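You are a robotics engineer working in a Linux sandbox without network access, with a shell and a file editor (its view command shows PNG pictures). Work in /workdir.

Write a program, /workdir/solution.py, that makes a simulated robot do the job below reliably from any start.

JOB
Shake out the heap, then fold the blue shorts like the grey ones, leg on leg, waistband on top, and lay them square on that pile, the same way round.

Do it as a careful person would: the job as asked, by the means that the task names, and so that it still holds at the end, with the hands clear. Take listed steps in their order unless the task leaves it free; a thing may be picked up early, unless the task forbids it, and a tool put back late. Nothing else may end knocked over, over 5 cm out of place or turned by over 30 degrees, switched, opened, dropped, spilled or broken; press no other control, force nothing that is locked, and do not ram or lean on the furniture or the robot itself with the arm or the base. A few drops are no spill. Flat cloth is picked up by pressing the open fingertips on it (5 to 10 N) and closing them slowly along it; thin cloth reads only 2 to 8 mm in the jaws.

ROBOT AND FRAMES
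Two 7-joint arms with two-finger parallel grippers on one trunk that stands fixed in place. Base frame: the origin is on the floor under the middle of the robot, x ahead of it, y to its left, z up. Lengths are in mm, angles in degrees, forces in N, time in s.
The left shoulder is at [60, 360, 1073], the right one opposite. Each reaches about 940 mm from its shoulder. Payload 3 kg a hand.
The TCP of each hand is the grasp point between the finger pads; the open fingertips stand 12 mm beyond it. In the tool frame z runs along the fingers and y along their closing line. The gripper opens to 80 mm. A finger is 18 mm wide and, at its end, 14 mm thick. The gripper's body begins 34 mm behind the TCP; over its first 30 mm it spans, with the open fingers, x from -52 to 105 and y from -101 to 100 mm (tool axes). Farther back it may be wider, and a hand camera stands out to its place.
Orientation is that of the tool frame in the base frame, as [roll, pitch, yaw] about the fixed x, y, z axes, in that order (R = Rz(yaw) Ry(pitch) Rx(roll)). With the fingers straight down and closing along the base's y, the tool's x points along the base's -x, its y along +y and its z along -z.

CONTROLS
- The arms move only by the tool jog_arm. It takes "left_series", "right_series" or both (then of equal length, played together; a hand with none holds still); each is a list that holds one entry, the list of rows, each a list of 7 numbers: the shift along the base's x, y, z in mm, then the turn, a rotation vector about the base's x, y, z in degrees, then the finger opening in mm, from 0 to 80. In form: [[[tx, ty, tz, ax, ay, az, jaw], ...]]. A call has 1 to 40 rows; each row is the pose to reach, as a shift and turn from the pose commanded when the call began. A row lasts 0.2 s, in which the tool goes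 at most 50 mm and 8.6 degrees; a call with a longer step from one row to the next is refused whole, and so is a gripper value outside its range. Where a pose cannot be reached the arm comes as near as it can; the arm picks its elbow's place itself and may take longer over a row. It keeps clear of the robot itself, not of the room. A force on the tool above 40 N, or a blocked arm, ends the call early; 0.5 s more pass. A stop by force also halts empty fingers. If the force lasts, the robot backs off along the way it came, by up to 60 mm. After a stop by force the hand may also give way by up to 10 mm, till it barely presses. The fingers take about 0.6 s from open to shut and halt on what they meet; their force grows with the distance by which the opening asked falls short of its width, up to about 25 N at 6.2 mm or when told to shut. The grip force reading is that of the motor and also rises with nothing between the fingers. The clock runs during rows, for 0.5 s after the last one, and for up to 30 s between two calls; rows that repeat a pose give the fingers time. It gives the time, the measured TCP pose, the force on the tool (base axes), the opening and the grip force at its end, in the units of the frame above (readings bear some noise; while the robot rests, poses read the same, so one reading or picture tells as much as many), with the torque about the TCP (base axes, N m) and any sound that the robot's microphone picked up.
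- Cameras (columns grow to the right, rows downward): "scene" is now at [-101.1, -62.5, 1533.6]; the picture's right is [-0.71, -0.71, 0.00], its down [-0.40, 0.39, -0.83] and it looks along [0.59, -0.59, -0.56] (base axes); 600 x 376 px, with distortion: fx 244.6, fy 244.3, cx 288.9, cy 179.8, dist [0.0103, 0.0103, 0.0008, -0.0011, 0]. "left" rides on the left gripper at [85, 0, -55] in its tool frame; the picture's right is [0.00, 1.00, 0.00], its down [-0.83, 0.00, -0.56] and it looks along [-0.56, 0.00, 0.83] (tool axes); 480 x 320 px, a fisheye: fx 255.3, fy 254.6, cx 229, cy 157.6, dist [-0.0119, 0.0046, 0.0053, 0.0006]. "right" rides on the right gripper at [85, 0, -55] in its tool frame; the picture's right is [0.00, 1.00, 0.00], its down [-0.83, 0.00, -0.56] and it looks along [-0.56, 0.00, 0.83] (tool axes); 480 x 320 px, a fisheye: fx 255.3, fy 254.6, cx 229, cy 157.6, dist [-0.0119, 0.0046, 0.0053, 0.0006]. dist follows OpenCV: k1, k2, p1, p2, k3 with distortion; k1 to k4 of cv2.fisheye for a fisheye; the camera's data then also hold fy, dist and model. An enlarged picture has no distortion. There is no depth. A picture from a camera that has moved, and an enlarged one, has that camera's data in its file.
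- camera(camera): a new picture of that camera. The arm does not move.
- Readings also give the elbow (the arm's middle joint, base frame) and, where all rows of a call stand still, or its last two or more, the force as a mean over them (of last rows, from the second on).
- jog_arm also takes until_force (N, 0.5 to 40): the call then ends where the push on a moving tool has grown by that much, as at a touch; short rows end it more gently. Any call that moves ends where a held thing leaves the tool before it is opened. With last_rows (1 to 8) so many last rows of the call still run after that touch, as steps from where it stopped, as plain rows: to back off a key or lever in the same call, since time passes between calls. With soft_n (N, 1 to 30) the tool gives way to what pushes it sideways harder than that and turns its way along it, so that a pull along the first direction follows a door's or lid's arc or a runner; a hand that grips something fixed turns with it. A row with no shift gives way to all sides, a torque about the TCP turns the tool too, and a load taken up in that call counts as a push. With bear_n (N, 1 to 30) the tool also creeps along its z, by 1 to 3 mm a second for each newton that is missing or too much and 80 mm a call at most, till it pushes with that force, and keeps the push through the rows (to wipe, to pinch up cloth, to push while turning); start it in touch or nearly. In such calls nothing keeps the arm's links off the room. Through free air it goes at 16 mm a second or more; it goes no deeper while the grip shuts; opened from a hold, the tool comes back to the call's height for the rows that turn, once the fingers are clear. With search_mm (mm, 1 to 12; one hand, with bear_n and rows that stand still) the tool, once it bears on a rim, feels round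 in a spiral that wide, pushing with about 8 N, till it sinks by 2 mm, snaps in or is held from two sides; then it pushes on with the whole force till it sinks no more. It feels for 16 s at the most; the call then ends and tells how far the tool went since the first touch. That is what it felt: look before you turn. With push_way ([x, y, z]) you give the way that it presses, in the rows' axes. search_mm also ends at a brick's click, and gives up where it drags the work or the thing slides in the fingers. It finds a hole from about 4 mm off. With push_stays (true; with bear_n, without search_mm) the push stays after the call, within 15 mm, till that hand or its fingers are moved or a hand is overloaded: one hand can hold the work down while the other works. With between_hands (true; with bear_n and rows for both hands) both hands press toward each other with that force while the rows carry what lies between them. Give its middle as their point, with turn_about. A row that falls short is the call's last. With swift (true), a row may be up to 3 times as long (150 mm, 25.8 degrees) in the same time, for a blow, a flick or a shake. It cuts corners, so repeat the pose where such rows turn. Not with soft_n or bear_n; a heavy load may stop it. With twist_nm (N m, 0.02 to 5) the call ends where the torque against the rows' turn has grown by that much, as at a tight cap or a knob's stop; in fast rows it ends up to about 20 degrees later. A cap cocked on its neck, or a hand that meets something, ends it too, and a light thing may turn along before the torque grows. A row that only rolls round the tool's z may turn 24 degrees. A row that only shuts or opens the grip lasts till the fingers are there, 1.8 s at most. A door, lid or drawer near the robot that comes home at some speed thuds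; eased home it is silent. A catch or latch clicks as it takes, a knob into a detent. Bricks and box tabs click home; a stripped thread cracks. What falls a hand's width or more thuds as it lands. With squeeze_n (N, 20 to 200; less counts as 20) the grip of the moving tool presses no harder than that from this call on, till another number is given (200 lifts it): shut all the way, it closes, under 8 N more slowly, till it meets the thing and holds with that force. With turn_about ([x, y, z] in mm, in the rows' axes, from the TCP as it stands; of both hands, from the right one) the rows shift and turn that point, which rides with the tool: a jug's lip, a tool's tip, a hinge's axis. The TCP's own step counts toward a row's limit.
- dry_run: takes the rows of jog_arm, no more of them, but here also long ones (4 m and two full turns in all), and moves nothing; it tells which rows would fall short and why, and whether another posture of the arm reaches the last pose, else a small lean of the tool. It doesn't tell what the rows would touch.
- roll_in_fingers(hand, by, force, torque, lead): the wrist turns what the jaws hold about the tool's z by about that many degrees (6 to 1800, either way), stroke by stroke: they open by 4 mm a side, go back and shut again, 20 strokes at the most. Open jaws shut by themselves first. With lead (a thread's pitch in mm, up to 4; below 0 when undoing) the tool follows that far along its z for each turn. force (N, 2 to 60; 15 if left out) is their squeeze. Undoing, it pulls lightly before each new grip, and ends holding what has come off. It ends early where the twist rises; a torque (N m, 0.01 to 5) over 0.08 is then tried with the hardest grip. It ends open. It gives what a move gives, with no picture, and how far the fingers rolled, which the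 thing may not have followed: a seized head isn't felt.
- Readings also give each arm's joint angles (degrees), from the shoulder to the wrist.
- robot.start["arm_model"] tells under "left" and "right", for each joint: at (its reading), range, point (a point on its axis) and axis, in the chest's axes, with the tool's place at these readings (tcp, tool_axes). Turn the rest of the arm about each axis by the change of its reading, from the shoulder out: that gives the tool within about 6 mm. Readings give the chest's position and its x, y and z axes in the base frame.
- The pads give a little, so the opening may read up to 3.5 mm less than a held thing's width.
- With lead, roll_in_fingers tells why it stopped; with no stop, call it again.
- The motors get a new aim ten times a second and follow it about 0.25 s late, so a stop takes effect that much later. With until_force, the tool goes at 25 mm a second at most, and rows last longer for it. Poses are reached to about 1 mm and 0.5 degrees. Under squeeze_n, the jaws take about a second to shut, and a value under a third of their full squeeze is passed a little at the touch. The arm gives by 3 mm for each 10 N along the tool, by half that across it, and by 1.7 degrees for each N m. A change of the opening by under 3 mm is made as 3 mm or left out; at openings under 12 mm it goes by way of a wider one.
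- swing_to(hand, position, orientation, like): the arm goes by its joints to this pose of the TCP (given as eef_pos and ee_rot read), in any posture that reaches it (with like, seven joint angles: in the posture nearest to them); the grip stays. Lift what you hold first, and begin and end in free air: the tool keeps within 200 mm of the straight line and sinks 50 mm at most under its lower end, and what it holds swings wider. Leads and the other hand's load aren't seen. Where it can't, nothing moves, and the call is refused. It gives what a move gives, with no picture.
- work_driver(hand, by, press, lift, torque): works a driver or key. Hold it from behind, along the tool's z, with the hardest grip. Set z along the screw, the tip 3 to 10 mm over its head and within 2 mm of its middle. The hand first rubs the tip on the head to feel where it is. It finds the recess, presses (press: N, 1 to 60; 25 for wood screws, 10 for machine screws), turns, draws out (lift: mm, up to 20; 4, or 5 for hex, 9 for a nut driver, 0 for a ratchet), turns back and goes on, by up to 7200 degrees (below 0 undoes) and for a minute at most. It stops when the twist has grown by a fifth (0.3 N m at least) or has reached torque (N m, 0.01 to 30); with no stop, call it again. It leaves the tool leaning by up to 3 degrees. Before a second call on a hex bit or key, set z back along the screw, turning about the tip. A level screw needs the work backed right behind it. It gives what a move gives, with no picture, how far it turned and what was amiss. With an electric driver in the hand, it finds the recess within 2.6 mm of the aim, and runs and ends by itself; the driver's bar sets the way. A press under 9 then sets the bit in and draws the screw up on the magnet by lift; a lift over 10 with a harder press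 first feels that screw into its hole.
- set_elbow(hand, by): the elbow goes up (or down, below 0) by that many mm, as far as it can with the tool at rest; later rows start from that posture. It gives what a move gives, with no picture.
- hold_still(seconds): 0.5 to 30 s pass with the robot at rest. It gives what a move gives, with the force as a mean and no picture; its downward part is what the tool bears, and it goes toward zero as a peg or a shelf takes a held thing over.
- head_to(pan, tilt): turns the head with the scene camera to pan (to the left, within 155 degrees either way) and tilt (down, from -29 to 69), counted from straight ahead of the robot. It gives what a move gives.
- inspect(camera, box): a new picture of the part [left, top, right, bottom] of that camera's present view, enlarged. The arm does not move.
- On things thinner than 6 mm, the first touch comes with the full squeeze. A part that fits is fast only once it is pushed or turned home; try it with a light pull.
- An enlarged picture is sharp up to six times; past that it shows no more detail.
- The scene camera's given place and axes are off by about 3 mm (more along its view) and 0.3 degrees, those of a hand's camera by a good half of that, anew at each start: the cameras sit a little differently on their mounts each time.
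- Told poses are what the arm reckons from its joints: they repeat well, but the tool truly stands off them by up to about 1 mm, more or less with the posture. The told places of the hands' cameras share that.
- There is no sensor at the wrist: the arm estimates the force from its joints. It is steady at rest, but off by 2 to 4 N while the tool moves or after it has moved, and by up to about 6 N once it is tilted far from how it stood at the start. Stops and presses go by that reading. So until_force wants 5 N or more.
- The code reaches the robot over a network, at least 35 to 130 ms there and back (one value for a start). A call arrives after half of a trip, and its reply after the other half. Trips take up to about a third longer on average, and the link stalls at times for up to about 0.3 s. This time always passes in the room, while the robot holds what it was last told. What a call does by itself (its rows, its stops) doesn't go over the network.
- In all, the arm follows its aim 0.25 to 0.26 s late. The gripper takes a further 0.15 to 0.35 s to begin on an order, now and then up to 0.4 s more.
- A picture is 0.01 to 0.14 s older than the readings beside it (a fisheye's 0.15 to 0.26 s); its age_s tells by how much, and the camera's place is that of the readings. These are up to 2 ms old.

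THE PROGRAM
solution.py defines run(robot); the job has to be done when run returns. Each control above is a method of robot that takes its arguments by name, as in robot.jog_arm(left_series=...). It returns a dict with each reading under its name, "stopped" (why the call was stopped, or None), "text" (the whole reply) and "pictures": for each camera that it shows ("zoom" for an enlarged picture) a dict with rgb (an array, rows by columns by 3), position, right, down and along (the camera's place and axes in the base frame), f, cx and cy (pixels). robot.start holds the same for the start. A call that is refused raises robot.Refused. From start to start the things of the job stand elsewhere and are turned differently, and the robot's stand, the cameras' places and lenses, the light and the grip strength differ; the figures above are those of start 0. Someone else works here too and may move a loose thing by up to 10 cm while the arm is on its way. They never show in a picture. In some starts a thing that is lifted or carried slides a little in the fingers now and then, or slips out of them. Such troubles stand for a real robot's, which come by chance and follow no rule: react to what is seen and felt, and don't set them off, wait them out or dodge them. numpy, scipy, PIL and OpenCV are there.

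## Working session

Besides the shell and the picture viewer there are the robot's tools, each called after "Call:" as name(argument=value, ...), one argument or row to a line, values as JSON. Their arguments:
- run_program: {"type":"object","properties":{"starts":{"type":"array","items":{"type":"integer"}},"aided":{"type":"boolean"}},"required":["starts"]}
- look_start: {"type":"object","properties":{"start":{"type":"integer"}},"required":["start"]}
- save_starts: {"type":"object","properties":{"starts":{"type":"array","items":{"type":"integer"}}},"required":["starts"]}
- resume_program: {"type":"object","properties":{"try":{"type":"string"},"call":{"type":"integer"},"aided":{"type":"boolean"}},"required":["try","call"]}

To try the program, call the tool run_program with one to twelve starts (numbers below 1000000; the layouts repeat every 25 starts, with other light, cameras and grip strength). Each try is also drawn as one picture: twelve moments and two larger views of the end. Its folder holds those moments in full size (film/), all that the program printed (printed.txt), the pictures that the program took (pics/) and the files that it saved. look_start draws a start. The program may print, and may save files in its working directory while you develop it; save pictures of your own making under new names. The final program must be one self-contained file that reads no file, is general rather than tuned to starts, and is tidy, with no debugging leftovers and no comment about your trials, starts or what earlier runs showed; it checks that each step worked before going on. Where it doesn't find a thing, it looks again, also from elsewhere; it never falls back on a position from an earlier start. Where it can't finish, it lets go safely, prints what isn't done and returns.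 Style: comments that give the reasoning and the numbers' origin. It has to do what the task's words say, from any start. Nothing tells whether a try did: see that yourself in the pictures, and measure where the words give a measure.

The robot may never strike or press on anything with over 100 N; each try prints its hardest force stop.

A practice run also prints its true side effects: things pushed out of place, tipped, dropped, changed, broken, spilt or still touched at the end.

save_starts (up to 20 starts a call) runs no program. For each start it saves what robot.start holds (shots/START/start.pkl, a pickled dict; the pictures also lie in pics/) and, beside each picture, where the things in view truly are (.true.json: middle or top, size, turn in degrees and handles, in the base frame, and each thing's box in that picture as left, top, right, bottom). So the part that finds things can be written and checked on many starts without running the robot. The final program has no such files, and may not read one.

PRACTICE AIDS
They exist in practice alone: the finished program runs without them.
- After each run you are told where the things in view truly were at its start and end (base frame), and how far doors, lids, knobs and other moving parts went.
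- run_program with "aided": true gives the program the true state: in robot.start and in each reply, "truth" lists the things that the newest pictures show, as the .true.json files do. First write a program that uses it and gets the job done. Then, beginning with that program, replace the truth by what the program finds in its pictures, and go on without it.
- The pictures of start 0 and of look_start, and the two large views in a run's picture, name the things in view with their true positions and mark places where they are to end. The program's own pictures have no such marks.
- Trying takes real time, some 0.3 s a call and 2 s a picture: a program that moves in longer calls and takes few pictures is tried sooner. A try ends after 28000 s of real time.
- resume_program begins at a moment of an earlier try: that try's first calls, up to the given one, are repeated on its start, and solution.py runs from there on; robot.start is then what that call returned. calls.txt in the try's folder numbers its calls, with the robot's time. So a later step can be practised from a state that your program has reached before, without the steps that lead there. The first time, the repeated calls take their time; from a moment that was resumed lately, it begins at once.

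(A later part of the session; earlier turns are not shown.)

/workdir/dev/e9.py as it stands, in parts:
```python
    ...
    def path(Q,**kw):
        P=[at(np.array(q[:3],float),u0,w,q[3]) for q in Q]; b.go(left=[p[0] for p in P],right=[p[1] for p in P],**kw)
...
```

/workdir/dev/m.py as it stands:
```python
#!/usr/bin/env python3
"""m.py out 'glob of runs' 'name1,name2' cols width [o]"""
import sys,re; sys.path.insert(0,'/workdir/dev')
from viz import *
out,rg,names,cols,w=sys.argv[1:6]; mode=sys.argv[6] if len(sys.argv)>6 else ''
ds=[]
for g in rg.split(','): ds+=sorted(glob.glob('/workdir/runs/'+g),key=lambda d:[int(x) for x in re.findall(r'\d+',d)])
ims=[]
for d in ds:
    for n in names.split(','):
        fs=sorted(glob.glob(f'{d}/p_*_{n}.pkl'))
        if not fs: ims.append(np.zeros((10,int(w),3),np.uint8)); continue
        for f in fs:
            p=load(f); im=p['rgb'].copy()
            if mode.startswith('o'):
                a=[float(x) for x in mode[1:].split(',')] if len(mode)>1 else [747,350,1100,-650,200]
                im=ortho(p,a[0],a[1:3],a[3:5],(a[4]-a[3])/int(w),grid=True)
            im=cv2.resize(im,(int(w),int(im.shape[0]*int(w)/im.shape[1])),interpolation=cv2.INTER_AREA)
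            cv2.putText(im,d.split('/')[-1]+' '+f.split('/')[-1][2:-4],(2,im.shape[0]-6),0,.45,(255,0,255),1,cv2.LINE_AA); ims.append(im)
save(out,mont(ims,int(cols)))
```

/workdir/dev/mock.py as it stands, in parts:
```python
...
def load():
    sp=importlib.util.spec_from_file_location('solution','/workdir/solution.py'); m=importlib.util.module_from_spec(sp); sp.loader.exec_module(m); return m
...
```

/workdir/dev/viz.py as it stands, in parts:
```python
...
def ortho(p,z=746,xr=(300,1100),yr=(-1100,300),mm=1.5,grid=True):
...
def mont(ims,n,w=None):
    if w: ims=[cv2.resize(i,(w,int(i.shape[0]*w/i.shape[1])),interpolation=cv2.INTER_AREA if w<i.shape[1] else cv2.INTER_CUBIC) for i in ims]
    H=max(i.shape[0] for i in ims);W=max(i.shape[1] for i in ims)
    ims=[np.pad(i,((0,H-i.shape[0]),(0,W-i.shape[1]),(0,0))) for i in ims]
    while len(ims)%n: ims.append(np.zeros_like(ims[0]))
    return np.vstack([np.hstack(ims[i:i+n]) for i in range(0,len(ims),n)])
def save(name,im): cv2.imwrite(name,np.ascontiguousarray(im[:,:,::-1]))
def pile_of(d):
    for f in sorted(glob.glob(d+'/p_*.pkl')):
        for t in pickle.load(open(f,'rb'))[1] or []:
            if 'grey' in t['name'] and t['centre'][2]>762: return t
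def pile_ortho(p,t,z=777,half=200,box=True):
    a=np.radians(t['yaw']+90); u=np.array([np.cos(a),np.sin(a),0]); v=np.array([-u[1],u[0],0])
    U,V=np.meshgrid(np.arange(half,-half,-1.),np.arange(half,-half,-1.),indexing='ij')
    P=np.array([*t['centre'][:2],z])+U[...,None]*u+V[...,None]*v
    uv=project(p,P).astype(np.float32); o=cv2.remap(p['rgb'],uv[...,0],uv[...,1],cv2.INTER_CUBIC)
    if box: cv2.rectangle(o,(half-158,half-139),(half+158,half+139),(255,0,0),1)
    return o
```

View /workdir/v1.png

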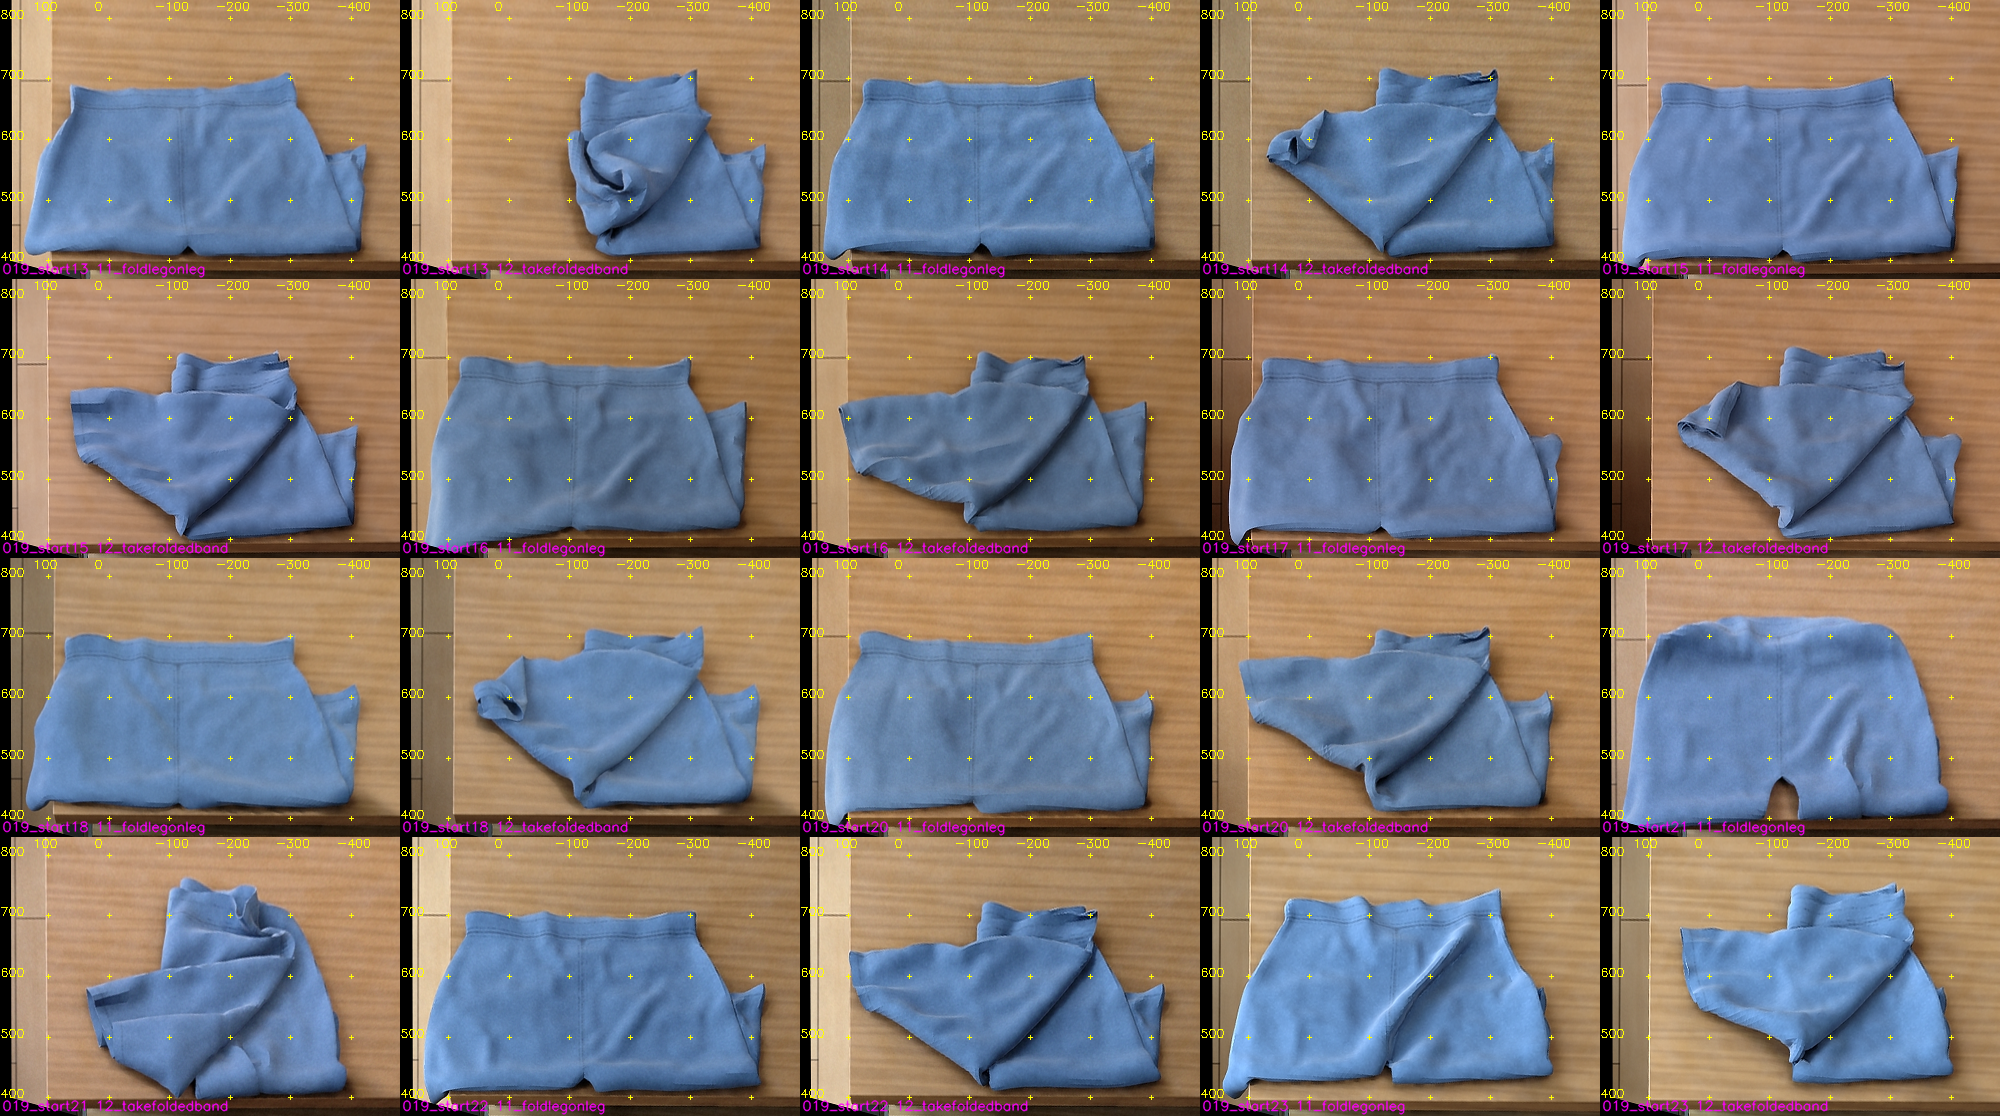

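```bash
cd /workdir; python3 - <<'E'
import sys; sys.path.insert(0,'dev'); from viz import *
rows=[]
for k in(13,14,15,18,20):
    d=f'runs/019_start{k}/'; g=lambda n:sorted(glob.glob(d+f'p_*_{n}.pkl'))
    t=pile_of(d); R=g('dragontopileR')
    ims=[load(g('foldacross')[0])['rgb'][:,100:500],ortho(load(R[-2]),755,(420,780),(-320,60),1.)]+[load(f)['rgb'][40:,120:480] for f in g('dragL')]+[pile_ortho(load(R[-1]),t,785,220,False)]
    ims=[cv2.resize(i,(int(i.shape[1]*330/i.shape[0]),330),interpolation=cv2.INTER_AREA) for i in ims]; r=np.hstack(ims); cv2.putText(r,str(k),(5,20),0,.8,(255,0,255),2); rows.append(r)
save('v1.png',mont(rows,1))
E
for i in 13 14 15 18 20; do echo == $i; sed -n '/takefoldedband/,$p' runs/019_start$i/log.txt | grep "pinch\|lifted\|foldacross\|ragontopileR\|drag_onto_pile go" | cut -c1-170; done
```

```text
== 13
65 163.7 take_folded_band pinch r:[689, -278, 763] F[0, 1, 2] w63.6 7 (right hand): the force on the tool changed by as much as 
66 166.1 take_folded_band pinch r:[690, -279, 764] F[-4, 1, 12] w5.4 
68 171.5 take_folded_band pinch l:[686, -153, 763] F[0, 2, 2] w64.0 7 (left hand): the force on the tool changed by as much as w
69 177.7 take_folded_band pinch l:[686, -154, 763] F[-4, 1, 10] w7.0 
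71   PIC 13 lifted ([[600, -419, 759], [605, -235, 792], [660, -292, 890], [661, -284, 869]], 'neck', [674.0, -142.0, 890.0], 'open', 0.26, 'top', 902.0)
78   PIC 14 foldacross ([[753, -256, 770], [735, -232, 772], [757, -236, 1253], [762, -229, 1233]], 'neck', [784.0, -87.0, 1280.0], 'open', 0.08, 'top', 1286.0)
87   PIC 17 dragontopileR ([[671, -250, 755], [650, -219, 746], [718, -164, 781], [717, -163, 751]], 'neck', [750.0, -9.0, 769.0], 'open', 0.29, 'top', 796.0)
89   PIC 18 dragontopileR ([[671, -250, 755], [650, -219, 746], [718, -164, 781], [717, -163, 751]], 'neck', [750.0, -9.0, 769.0], 'open', 0.29, 'top', 796.0)
91   PIC 19 dragontopileR ([[671, -250, 755], [650, -219, 746], [718, -164, 781], [717, -163, 751]], 'neck', [750.0, -9.0, 769.0], 'open', 0.29, 'top', 796.0)
94 227.0 drag_onto_pile pinch r:[570, -232, 764] F[-1, 0, 2] w60.0 6 (right hand): the force on the tool changed by as much as 
95 229.9 drag_onto_pile pinch r:[571, -231, 763] F[0, 1, 11] w4.6 
96 235.5 drag_onto_pile go r:[612, -625, 806] F[0, 3, -2] w4.4 
98 238.3 drag_onto_pile go r:[615, -800, 810] F[0, 4, 0] w4.4 
100 241.2 drag_onto_pile go r:[596, -962, 808] F[0, 2, -1] w4.4 
105   PIC 23 dragontopileR ([[662, -921, 778], [647, -718, 786], [746, -919, 796], [735, -842, 779]], 'neck', [787.0, -756.0, 785.0], 'open', 0.28, 'top', 835.0)
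== 14
65 158.7 take_folded_band pinch r:[696, -279, 762] F[-1, 1, 2] w55.7 7 (right hand): the force on the tool changed by as much as 
66 161.9 take_folded_band pinch r:[695, -279, 764] F[-5, 3, 11] w5.9 
68 167.3 take_folded_band pinch l:[696, -138, 764] F[2, 2, 2] w56.0 7 (left hand): the force on the tool changed by as much as w
69 170.6 take_folded_band pinch l:[696, -140, 766] F[-1, 0, 10] w5.6 
71   PIC 13 lifted ([[588, -398, 760], [593, 15, 783], [666, -305, 887], [667, -274, 867]], 'neck', [669.0, -127.0, 878.0], 'open', 0.36, 'top', 889.0)
78   PIC 14 foldacross ([[784, -293, 765], [769, -243, 758], [743, -314, 1235], [755, -282, 1221]], 'neck', [789.0, -144.0, 1268.0], 'open', 0.08, 'top', 1276.0)
87   PIC 17 dragontopileR ([[675, -257, 764], [627, -219, 746], [713, -189, 773], [720, -158, 751]], 'neck', [729.0, -8.0, 765.0], 'open', 0.28, 'top', 787.0)
89   PIC 18 dragontopileR ([[675, -257, 764], [627, -219, 746], [713, -189, 773], [720, -158, 751]], 'neck', [729.0, -8.0, 765.0], 'open', 0.28, 'top', 787.0)
91   PIC 19 dragontopileR ([[675, -257, 764], [627, -219, 746], [713, -189, 773], [720, -158, 751]], 'neck', [729.0, -8.0, 765.0], 'open', 0.28, 'top', 787.0)
94 218.5 drag_onto_pile pinch r:[581, -240, 768] F[0, -1, 3] w45.9 6 (right hand): the force on the tool changed by as much as 
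95 221.2 drag_onto_pile pinch r:[581, -238, 765] F[-2, 2, 10] w3.1 
96 226.8 drag_onto_pile go r:[571, -635, 805] F[0, 0, -1] w2.8 
98 229.6 drag_onto_pile go r:[570, -809, 810] F[-1, 2, -1] w2.8 
100 232.4 drag_onto_pile go r:[568, -972, 807] F[-2, 2, -1] w2.8 
105   PIC 23 dragontopileR ([[635, -922, 780], [621, -705, 758], [738, -734, 794], [719, -699, 751]], 'neck', [669.0, -566.0, 757.0], 'open', 0.31, 'top', 836.0)
== 15
65 159.0 take_folded_band pinch r:[690, -251, 763] F[-2, -1, 2] w55.7 7 (right hand): the force on the tool changed by as much as 
66 162.0 take_folded_band pinch r:[691, -251, 764] F[-3, 0, 10] w6.1 
68 167.5 take_folded_band pinch l:[687, -134, 764] F[-2, -1, 2] w55.7 7 (left hand): the force on the tool changed by as much as w
69 170.5 take_folded_band pinch l:[687, -136, 764] F[-1, -3, 10] w5.5 
71   PIC 13 lifted ([[599, -409, 748], [676, 47, 756], [651, -290, 885], [674, -266, 879]], 'neck', [657.0, -124.0, 866.0], 'open', 0.37, 'top', 891.0)
77   PIC 14 foldacross ([[713, -199, 778], [727, -162, 763], [750, -179, 1246], [784, -163, 1252]], 'neck', [775.0, -24.0, 1242.0], 'open', 0.07, 'top', 1263.0)
86   PIC 17 dragontopileR ([[689, -265, 747], [588, -168, 746], [708, -192, 773], [729, -168, 755]], 'neck', [722.0, -23.0, 755.0], 'open', 0.28, 'top', 790.0)
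88   PIC 18 dragontopileR ([[689, -265, 747], [588, -168, 746], [708, -192, 773], [729, -168, 755]], 'neck', [722.0, -23.0, 755.0], 'open', 0.28, 'top', 790.0)
91 215.8 drag_onto_pile pinch r:[572, -250, 760] F[0, -1, 1] w45.2 7 (right hand): the force on the tool changed by as much as 
92 218.3 drag_onto_pile pinch r:[573, -250, 760] F[-1, 0, 10] w9.0 
93 223.5 drag_onto_pile go r:[571, -607, 805] F[-1, -1, -1] w2.6 
95 226.2 drag_onto_pile go r:[578, -763, 810] F[0, 3, -1] w2.6 
97 228.8 drag_onto_pile go r:[584, -913, 807] F[0, 2, -1] w2.6 
102   PIC 22 dragontopileR ([[610, -843, 778], [586, -642, 747], [701, -695, 816], [745, -635, 775]], 'neck', [675.0, -535.0, 753.0], 'open', 0.33, 'top', 826.0)
== 18
65 164.7 take_folded_band pinch r:[695, -290, 765] F[0, 1, 1] w55.7 6 (right hand): the force on the tool changed by as much as 
66 168.5 take_folded_band pinch r:[696, -289, 763] F[-1, 3, 10] w3.4 
68 173.9 take_folded_band pinch l:[693, -151, 766] F[0, 1, 4] w55.7 6 (left hand): the force on the tool changed by as much as w
69 177.6 take_folded_band pinch l:[693, -151, 766] F[-2, 0, 10] w2.2 
71   PIC 13 lifted ([[603, -390, 759], [571, -21, 778], [666, -299, 867], [701, -280, 753]], 'neck', [664.0, -135.0, 867.0], 'open', 0.38, 'top', 872.0)
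77   PIC 14 foldacross ([[649, 93, 747], [745, -240, 753], [773, -182, 1239], [738, -82, 1078]], 'neck', [772.0, 6.0, 1239.0], 'open', 0.17, 'top', 1247.0)
86   PIC 17 dragontopileR ([[659, 102, 716], [643, -238, 747], [695, -179, 770], [526, -64, 791]], 'neck', [692.0, 6.0, 778.0], 'open', 0.36, 'top', 817.0)
88   PIC 18 dragontopileR ([[659, 102, 716], [643, -238, 747], [695, -179, 770], [526, -64, 791]], 'neck', [692.0, 6.0, 778.0], 'open', 0.36, 'top', 817.0)
91 223.6 drag_onto_pile pinch r:[534, -186, 764] F[-2, 1, 2] w45.9 7 (right hand): the force on the tool changed by as much as 
92 226.9 drag_onto_pile pinch r:[536, -184, 764] F[2, 4, 11] w9.2 
93 232.7 drag_onto_pile go r:[571, -558, 850] F[1, 4, -2] w8.4 
95 235.5 drag_onto_pile go r:[585, -721, 855] F[0, 2, 0] w8.1 
97 238.5 drag_onto_pile go r:[581, -874, 807] F[-2, 5, 0] w8.4 
102   PIC 22 dragontopileR ([[534, -444, 746], [646, -684, 779], [727, -823, 800], [526, -752, 822]], 'neck', [663.0, -644.0, 793.0], 'open', 0.38, 'top', 828.0)
== 20
65 167.5 take_folded_band pinch r:[693, -266, 762] F[-2, -1, 2] w64.0 7 (right hand): the force on the tool changed by as much as 
66 171.9 take_folded_band pinch r:[694, -266, 764] F[-2, -1, 10] w4.5 
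68 177.5 take_folded_band pinch l:[690, -135, 765] F[-2, 0, 3] w64.0 7 (left hand): the force on the tool changed by as much as w
69 182.0 take_folded_band pinch l:[691, -136, 766] F[0, -3, 10] w4.2 
71   PIC 13 lifted ([[605, -389, 760], [671, 102, 759], [661, -289, 893], [672, -276, 873]], 'neck', [667.0, -118.0, 877.0], 'open', 0.39, 'top', 893.0)
78   PIC 14 foldacross ([[781, -312, 749], [754, -275, 752], [743, -297, 1245], [760, -294, 1231]], 'neck', [793.0, -146.0, 1270.0], 'open', 0.07, 'top', 1277.0)
87   PIC 17 dragontopileR ([[681, -273, 758], [601, -229, 746], [716, -175, 781], [721, -167, 757]], 'neck', [720.0, -5.0, 762.0], 'open', 0.28, 'top', 787.0)
89   PIC 18 dragontopileR ([[681, -273, 758], [601, -229, 746], [716, -175, 781], [721, -167, 757]], 'neck', [720.0, -5.0, 762.0], 'open', 0.28, 'top', 787.0)
91   PIC 19 dragontopileR ([[681, -273, 758], [601, -229, 746], [716, -175, 781], [721, -167, 757]], 'neck', [720.0, -5.0, 762.0], 'open', 0.28, 'top', 787.0)
94 231.0 drag_onto_pile pinch r:[580, -258, 766] F[0, -1, 4] w45.8 6 (right hand): the force on the tool changed by as much as 
95 234.0 drag_onto_pile pinch r:[582, -255, 764] F[-1, 2, 10] w10.2 
96 239.2 drag_onto_pile go r:[735, -541, 850] F[-1, 0, -1] w3.8 
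98 242.0 drag_onto_pile go r:[725, -679, 856] F[-1, 1, -1] w3.8 
100 244.9 drag_onto_pile go r:[647, -804, 807] F[1, 3, 1] w3.8 
105   PIC 23 dragontopileR ([[719, -794, 778], [737, -611, 795], [794, -749, 808], [805, -734, 787]], 'neck', [833.0, -577.0, 787.0], 'open', 0.24, 'top', 821.0)
```

View /workdir/v1.png

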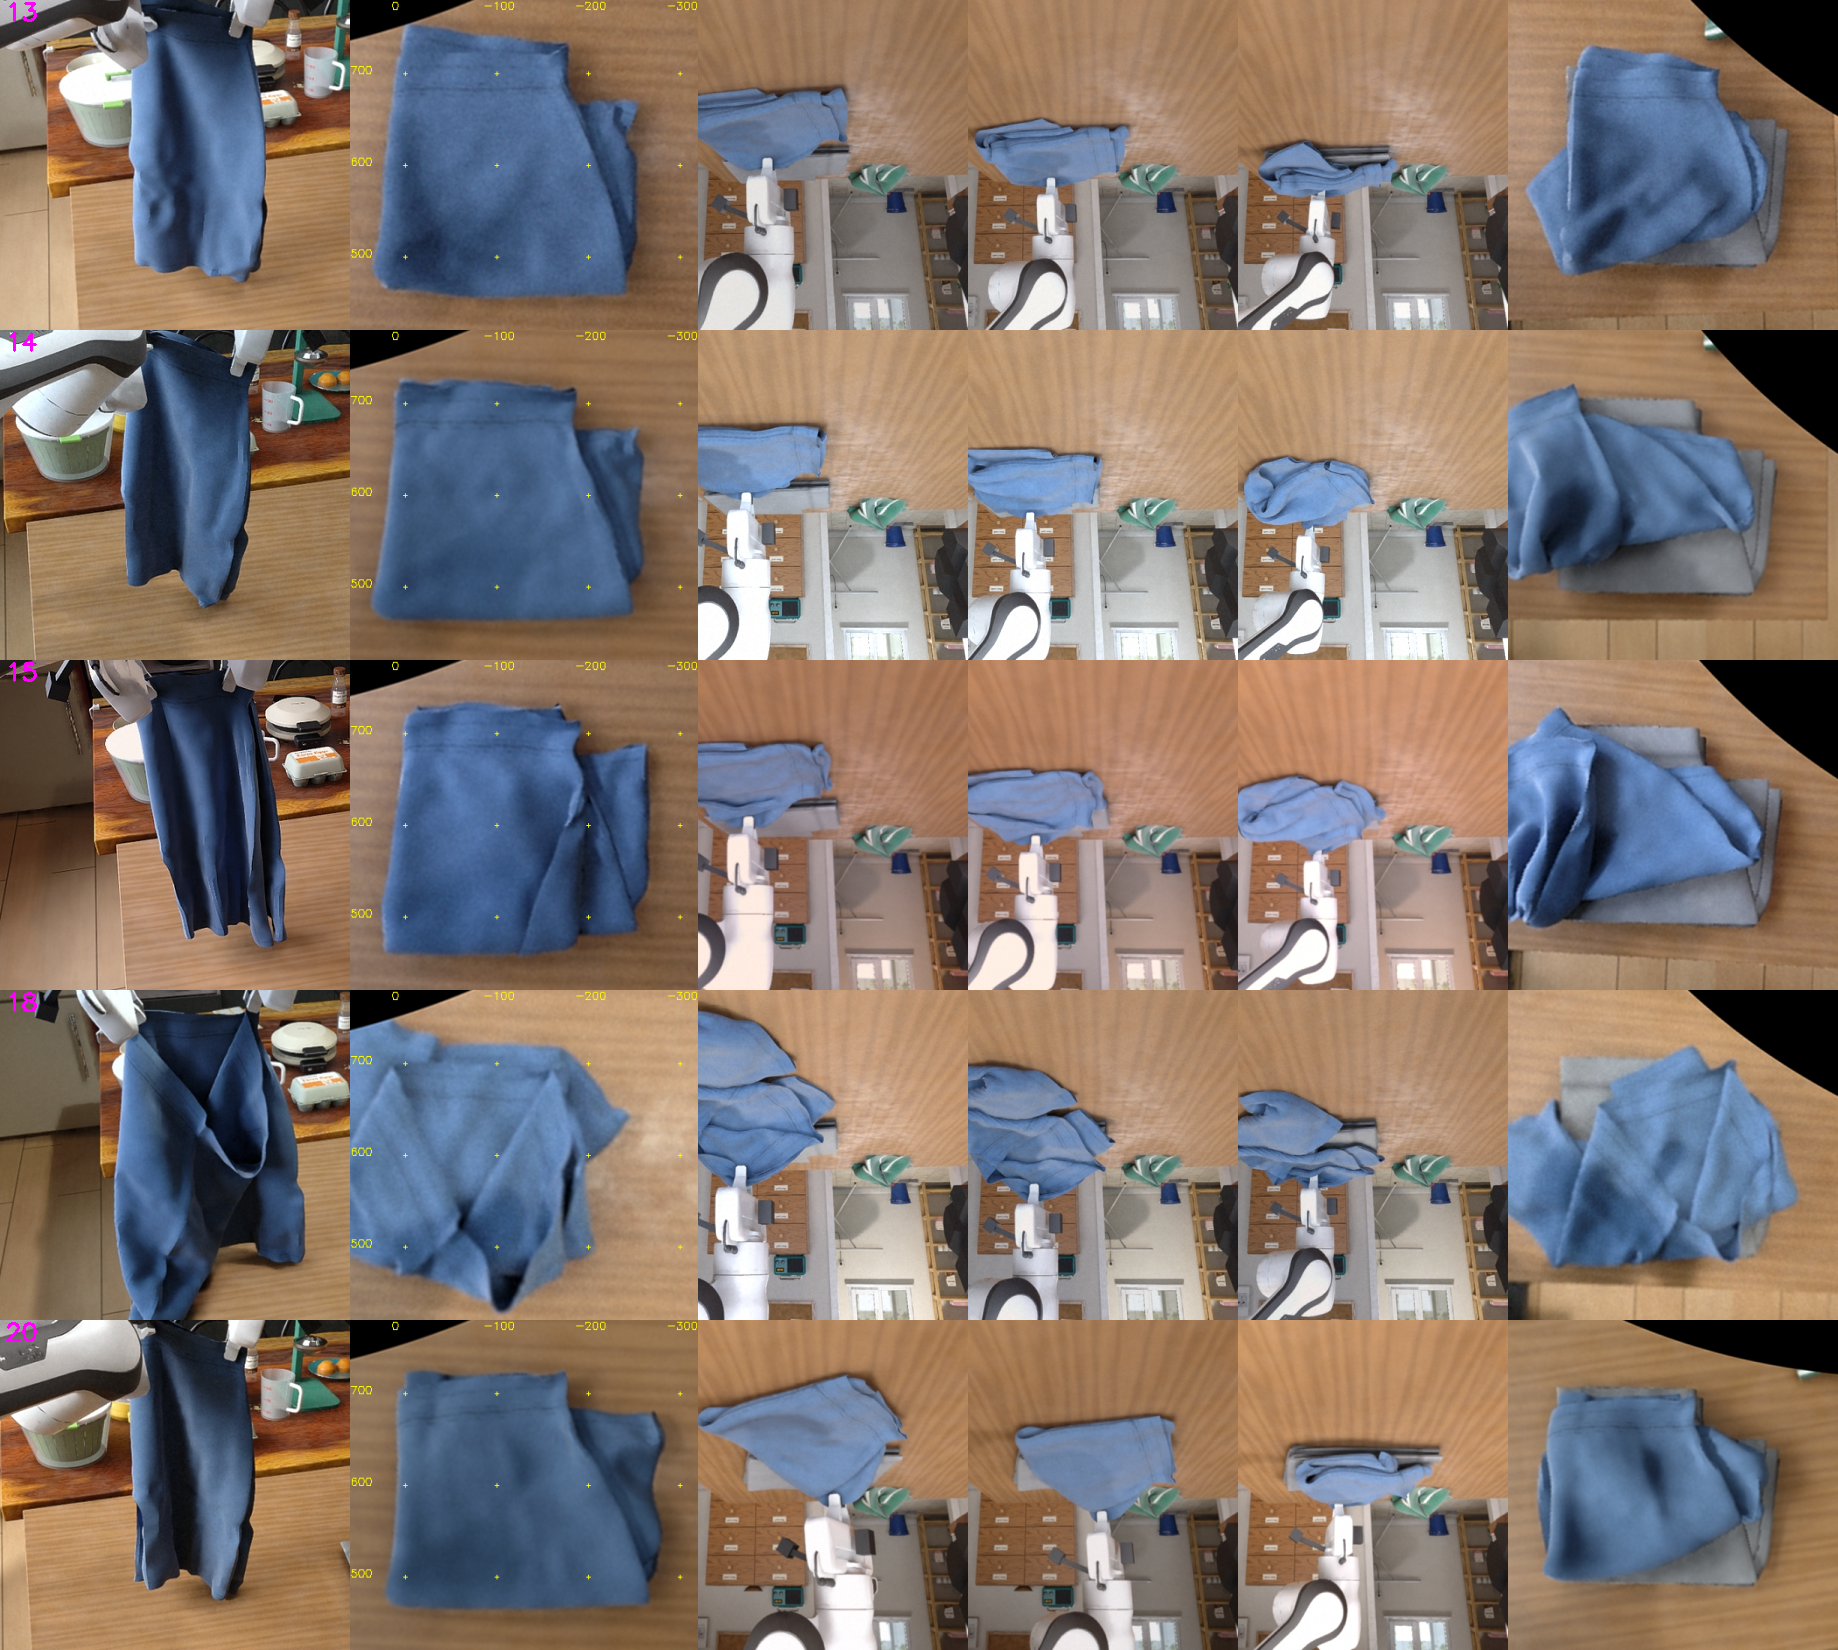

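```bash
cd /workdir; grep -h -B3 -A3 "40\b.*N\|above\|blocked" runs/019_start12/log.txt | cut -c1-200 | head -20; grep -h "pinch" runs/019_start12/log.txt | cut -c1-200; for i in $(seq 13 23); do grep -h "takefarcorners" runs/019_start$i/log.txt | cut -c1-150;  grep -h "take_far_corners pinch" runs/019_start$i/log.txt | grep -v changed | cut -c1-150; done; python3 dev/m.py v1.png '019_start1[345678],019_start2*' takefarcorners 5 400 o750,370,830,-520,200;  python3 dev/m.py v2.png '019_start1[345678],019_start2*' open 5 400 o750,330,850,-520,200; python3 -c "
import cv2,numpy as np; cv2.imwrite('v1.png',np.vstack([cv2.imread('v1.png'),cv2.imread('v2.png')]))"
```

```text
2   PIC 1 run ([[583, -344, 746], [589, -461, 746], [697, -476, 748], [724, -326, 748]], 'neck', [652.0, -431.0, 746.0], 'open', 0.18, 'top', 863.0)
3 4.4 take_heap go l:[480, 280, 1000] F[0, -1, -1] w80.0 r:[480, -600, 1000] F[0, 0, -1] w80.0 
4   PIC 2 takeheap ([[583, -344, 746], [589, -461, 746], [697, -476, 748], [724, -326, 748]], 'neck', [652.0, -431.0, 746.0], 'open', 0.18, 'top', 863.0)
5 10.1 take_heap blue_from_above r:[576, -366, 1101] F[-1, 1, -2] w80.0 
6   PIC 3 takeheapR ([[583, -344, 746], [589, -461, 746], [697, -476, 748], [724, -326, 748]], 'neck', [652.0, -431.0, 746.0], 'open', 0.18, 'top', 863.0)
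>> heap at [ 632.         -362.00249146]
7 15.7 take_heap go r:[632, -363, 899] F[0, 0, -1] w80.0 
19 42.5 take_tip pinch r:[496, -214, 760] F[1, -1, 2] w70.1 7 (right hand): the force on the tool changed by as much as 
20 48.6 take_tip pinch r:[496, -214, 760] F[0, -1, 7] w5.8 
27 68.4 take_tip pinch l:[537, -30, 767] F[0, -1, 2] w70.1 6 (left hand): the force on the tool changed by as much as w
28 71.9 take_tip pinch l:[536, -31, 763] F[-1, -2, 6] w5.1 
47 115.0 take_tip pinch r:[503, 41, 760] F[1, 0, 1] w69.8 7 (right hand): the force on the tool changed by as much as 
48 121.1 take_tip pinch r:[503, 41, 759] F[1, 0, 6] w4.2 
55 141.0 take_tip pinch l:[652, 15, 757] F[0, -2, -2] w70.1 8 (left hand): the force on the tool passed its limit at 40 
56 147.1 take_tip pinch l:[652, 15, 758] F[-1, -1, -1] w4.2 
38   PIC 9 takefarcorners ([[606, -426, 767], [548, 135, 710], [730, -2, 752], [731, -364, 756]], 'neck', [739.0, -184.0, 747.0], 'open', 0.63, 'top',
41 103.7 take_far_corners pinch l:[729, -33, 761] F[0, 1, 10] w9.0 
43 107.6 take_far_corners pinch r:[730, -346, 760] F[-1, 2, 9] w2.4 
38   PIC 9 takefarcorners ([[606, -431, 752], [542, 131, 706], [717, 7, 750], [711, -361, 756]], 'neck', [723.0, -172.0, 751.0], 'open', 0.6, 'top', 7
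41 99.5 take_far_corners pinch l:[704, -20, 759] F[0, 0, 10] w3.9 
43 105.3 take_far_corners pinch r:[710, -340, 763] F[-2, 1, 12] w4.5 
38   PIC 9 takefarcorners ([[595, -481, 752], [573, 128, 750], [690, 7, 752], [700, -356, 755]], 'neck', [707.0, -170.0, 748.0], 'open', 0.59, 'top', 
41 100.0 take_far_corners pinch l:[673, -16, 760] F[1, 0, 10] w3.8 
43 105.4 take_far_corners pinch r:[690, -330, 760] F[-2, -1, 10] w3.5 
38   PIC 9 takefarcorners ([[606, -464, 754], [566, 125, 744], [691, 0, 753], [701, -371, 755]], 'neck', [710.0, -187.0, 749.0], 'open', 0.59, 'top', 
41 104.2 take_far_corners pinch l:[684, -23, 760] F[-1, -1, 10] w4.2 
43 110.2 take_far_corners pinch r:[706, -351, 760] F[-1, 2, 9] w10.6 
38   PIC 9 takefarcorners ([[521, -421, 798], [563, 128, 710], [705, 13, 750], [720, -352, 759]], 'neck', [720.0, -166.0, 747.0], 'open', 0.6, 'top', 
41 103.5 take_far_corners pinch l:[693, -16, 760] F[-3, 0, 11] w4.1 
43 109.5 take_far_corners pinch r:[714, -341, 760] F[-4, 0, 10] w4.1 
38   PIC 9 takefarcorners ([[591, -440, 751], [574, 128, 725], [697, -14, 753], [684, -376, 756]], 'neck', [702.0, -194.0, 748.0], 'open', 0.58, 'top'
41 102.6 take_far_corners pinch l:[694, -46, 763] F[0, -2, 11] w4.5 
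43 107.9 take_far_corners pinch r:[689, -367, 760] F[1, 2, 10] w10.9 
38   PIC 9 takefarcorners ([[600, -462, 760], [546, 94, 746], [679, -39, 754], [703, -407, 755]], 'neck', [717.0, -226.0, 747.0], 'open', 0.56, 'top',
41 106.2 take_far_corners pinch l:[680, -67, 759] F[0, 1, 9] w4.8 
43 112.2 take_far_corners pinch r:[708, -391, 762] F[0, 0, 11] w4.5 
38   PIC 9 takefarcorners ([[580, -438, 747], [545, 134, 736], [622, -50, 746], [627, -328, 746]], 'neck', [710.0, -190.0, 748.0], 'open', 0.58, 'top'
41 100.1 take_far_corners pinch l:[650, -32, 760] F[-4, -1, 10] w5.6 
43 105.8 take_far_corners pinch r:[651, -339, 762] F[0, 0, 12] w7.1 
38   PIC 9 takefarcorners ([[566, -457, 756], [542, 132, 708], [696, 9, 752], [699, -360, 754]], 'neck', [716.0, -176.0, 747.0], 'open', 0.6, 'top', 7
41 107.3 take_far_corners pinch l:[690, -15, 760] F[-3, 2, 10] w6.3 
43 111.3 take_far_corners pinch r:[692, -342, 760] F[-4, 0, 10] w4.2 
38   PIC 9 takefarcorners ([[591, -385, 764], [540, 128, 704], [720, 36, 748], [730, -331, 759]], 'neck', [736.0, -145.0, 750.0], 'open', 0.62, 'top',
41 105.7 take_far_corners pinch l:[705, 9, 760] F[-4, 2, 10] w5.5 
43 113.9 take_far_corners pinch r:[719, -311, 760] F[1, 0, 9] w5.1 
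```

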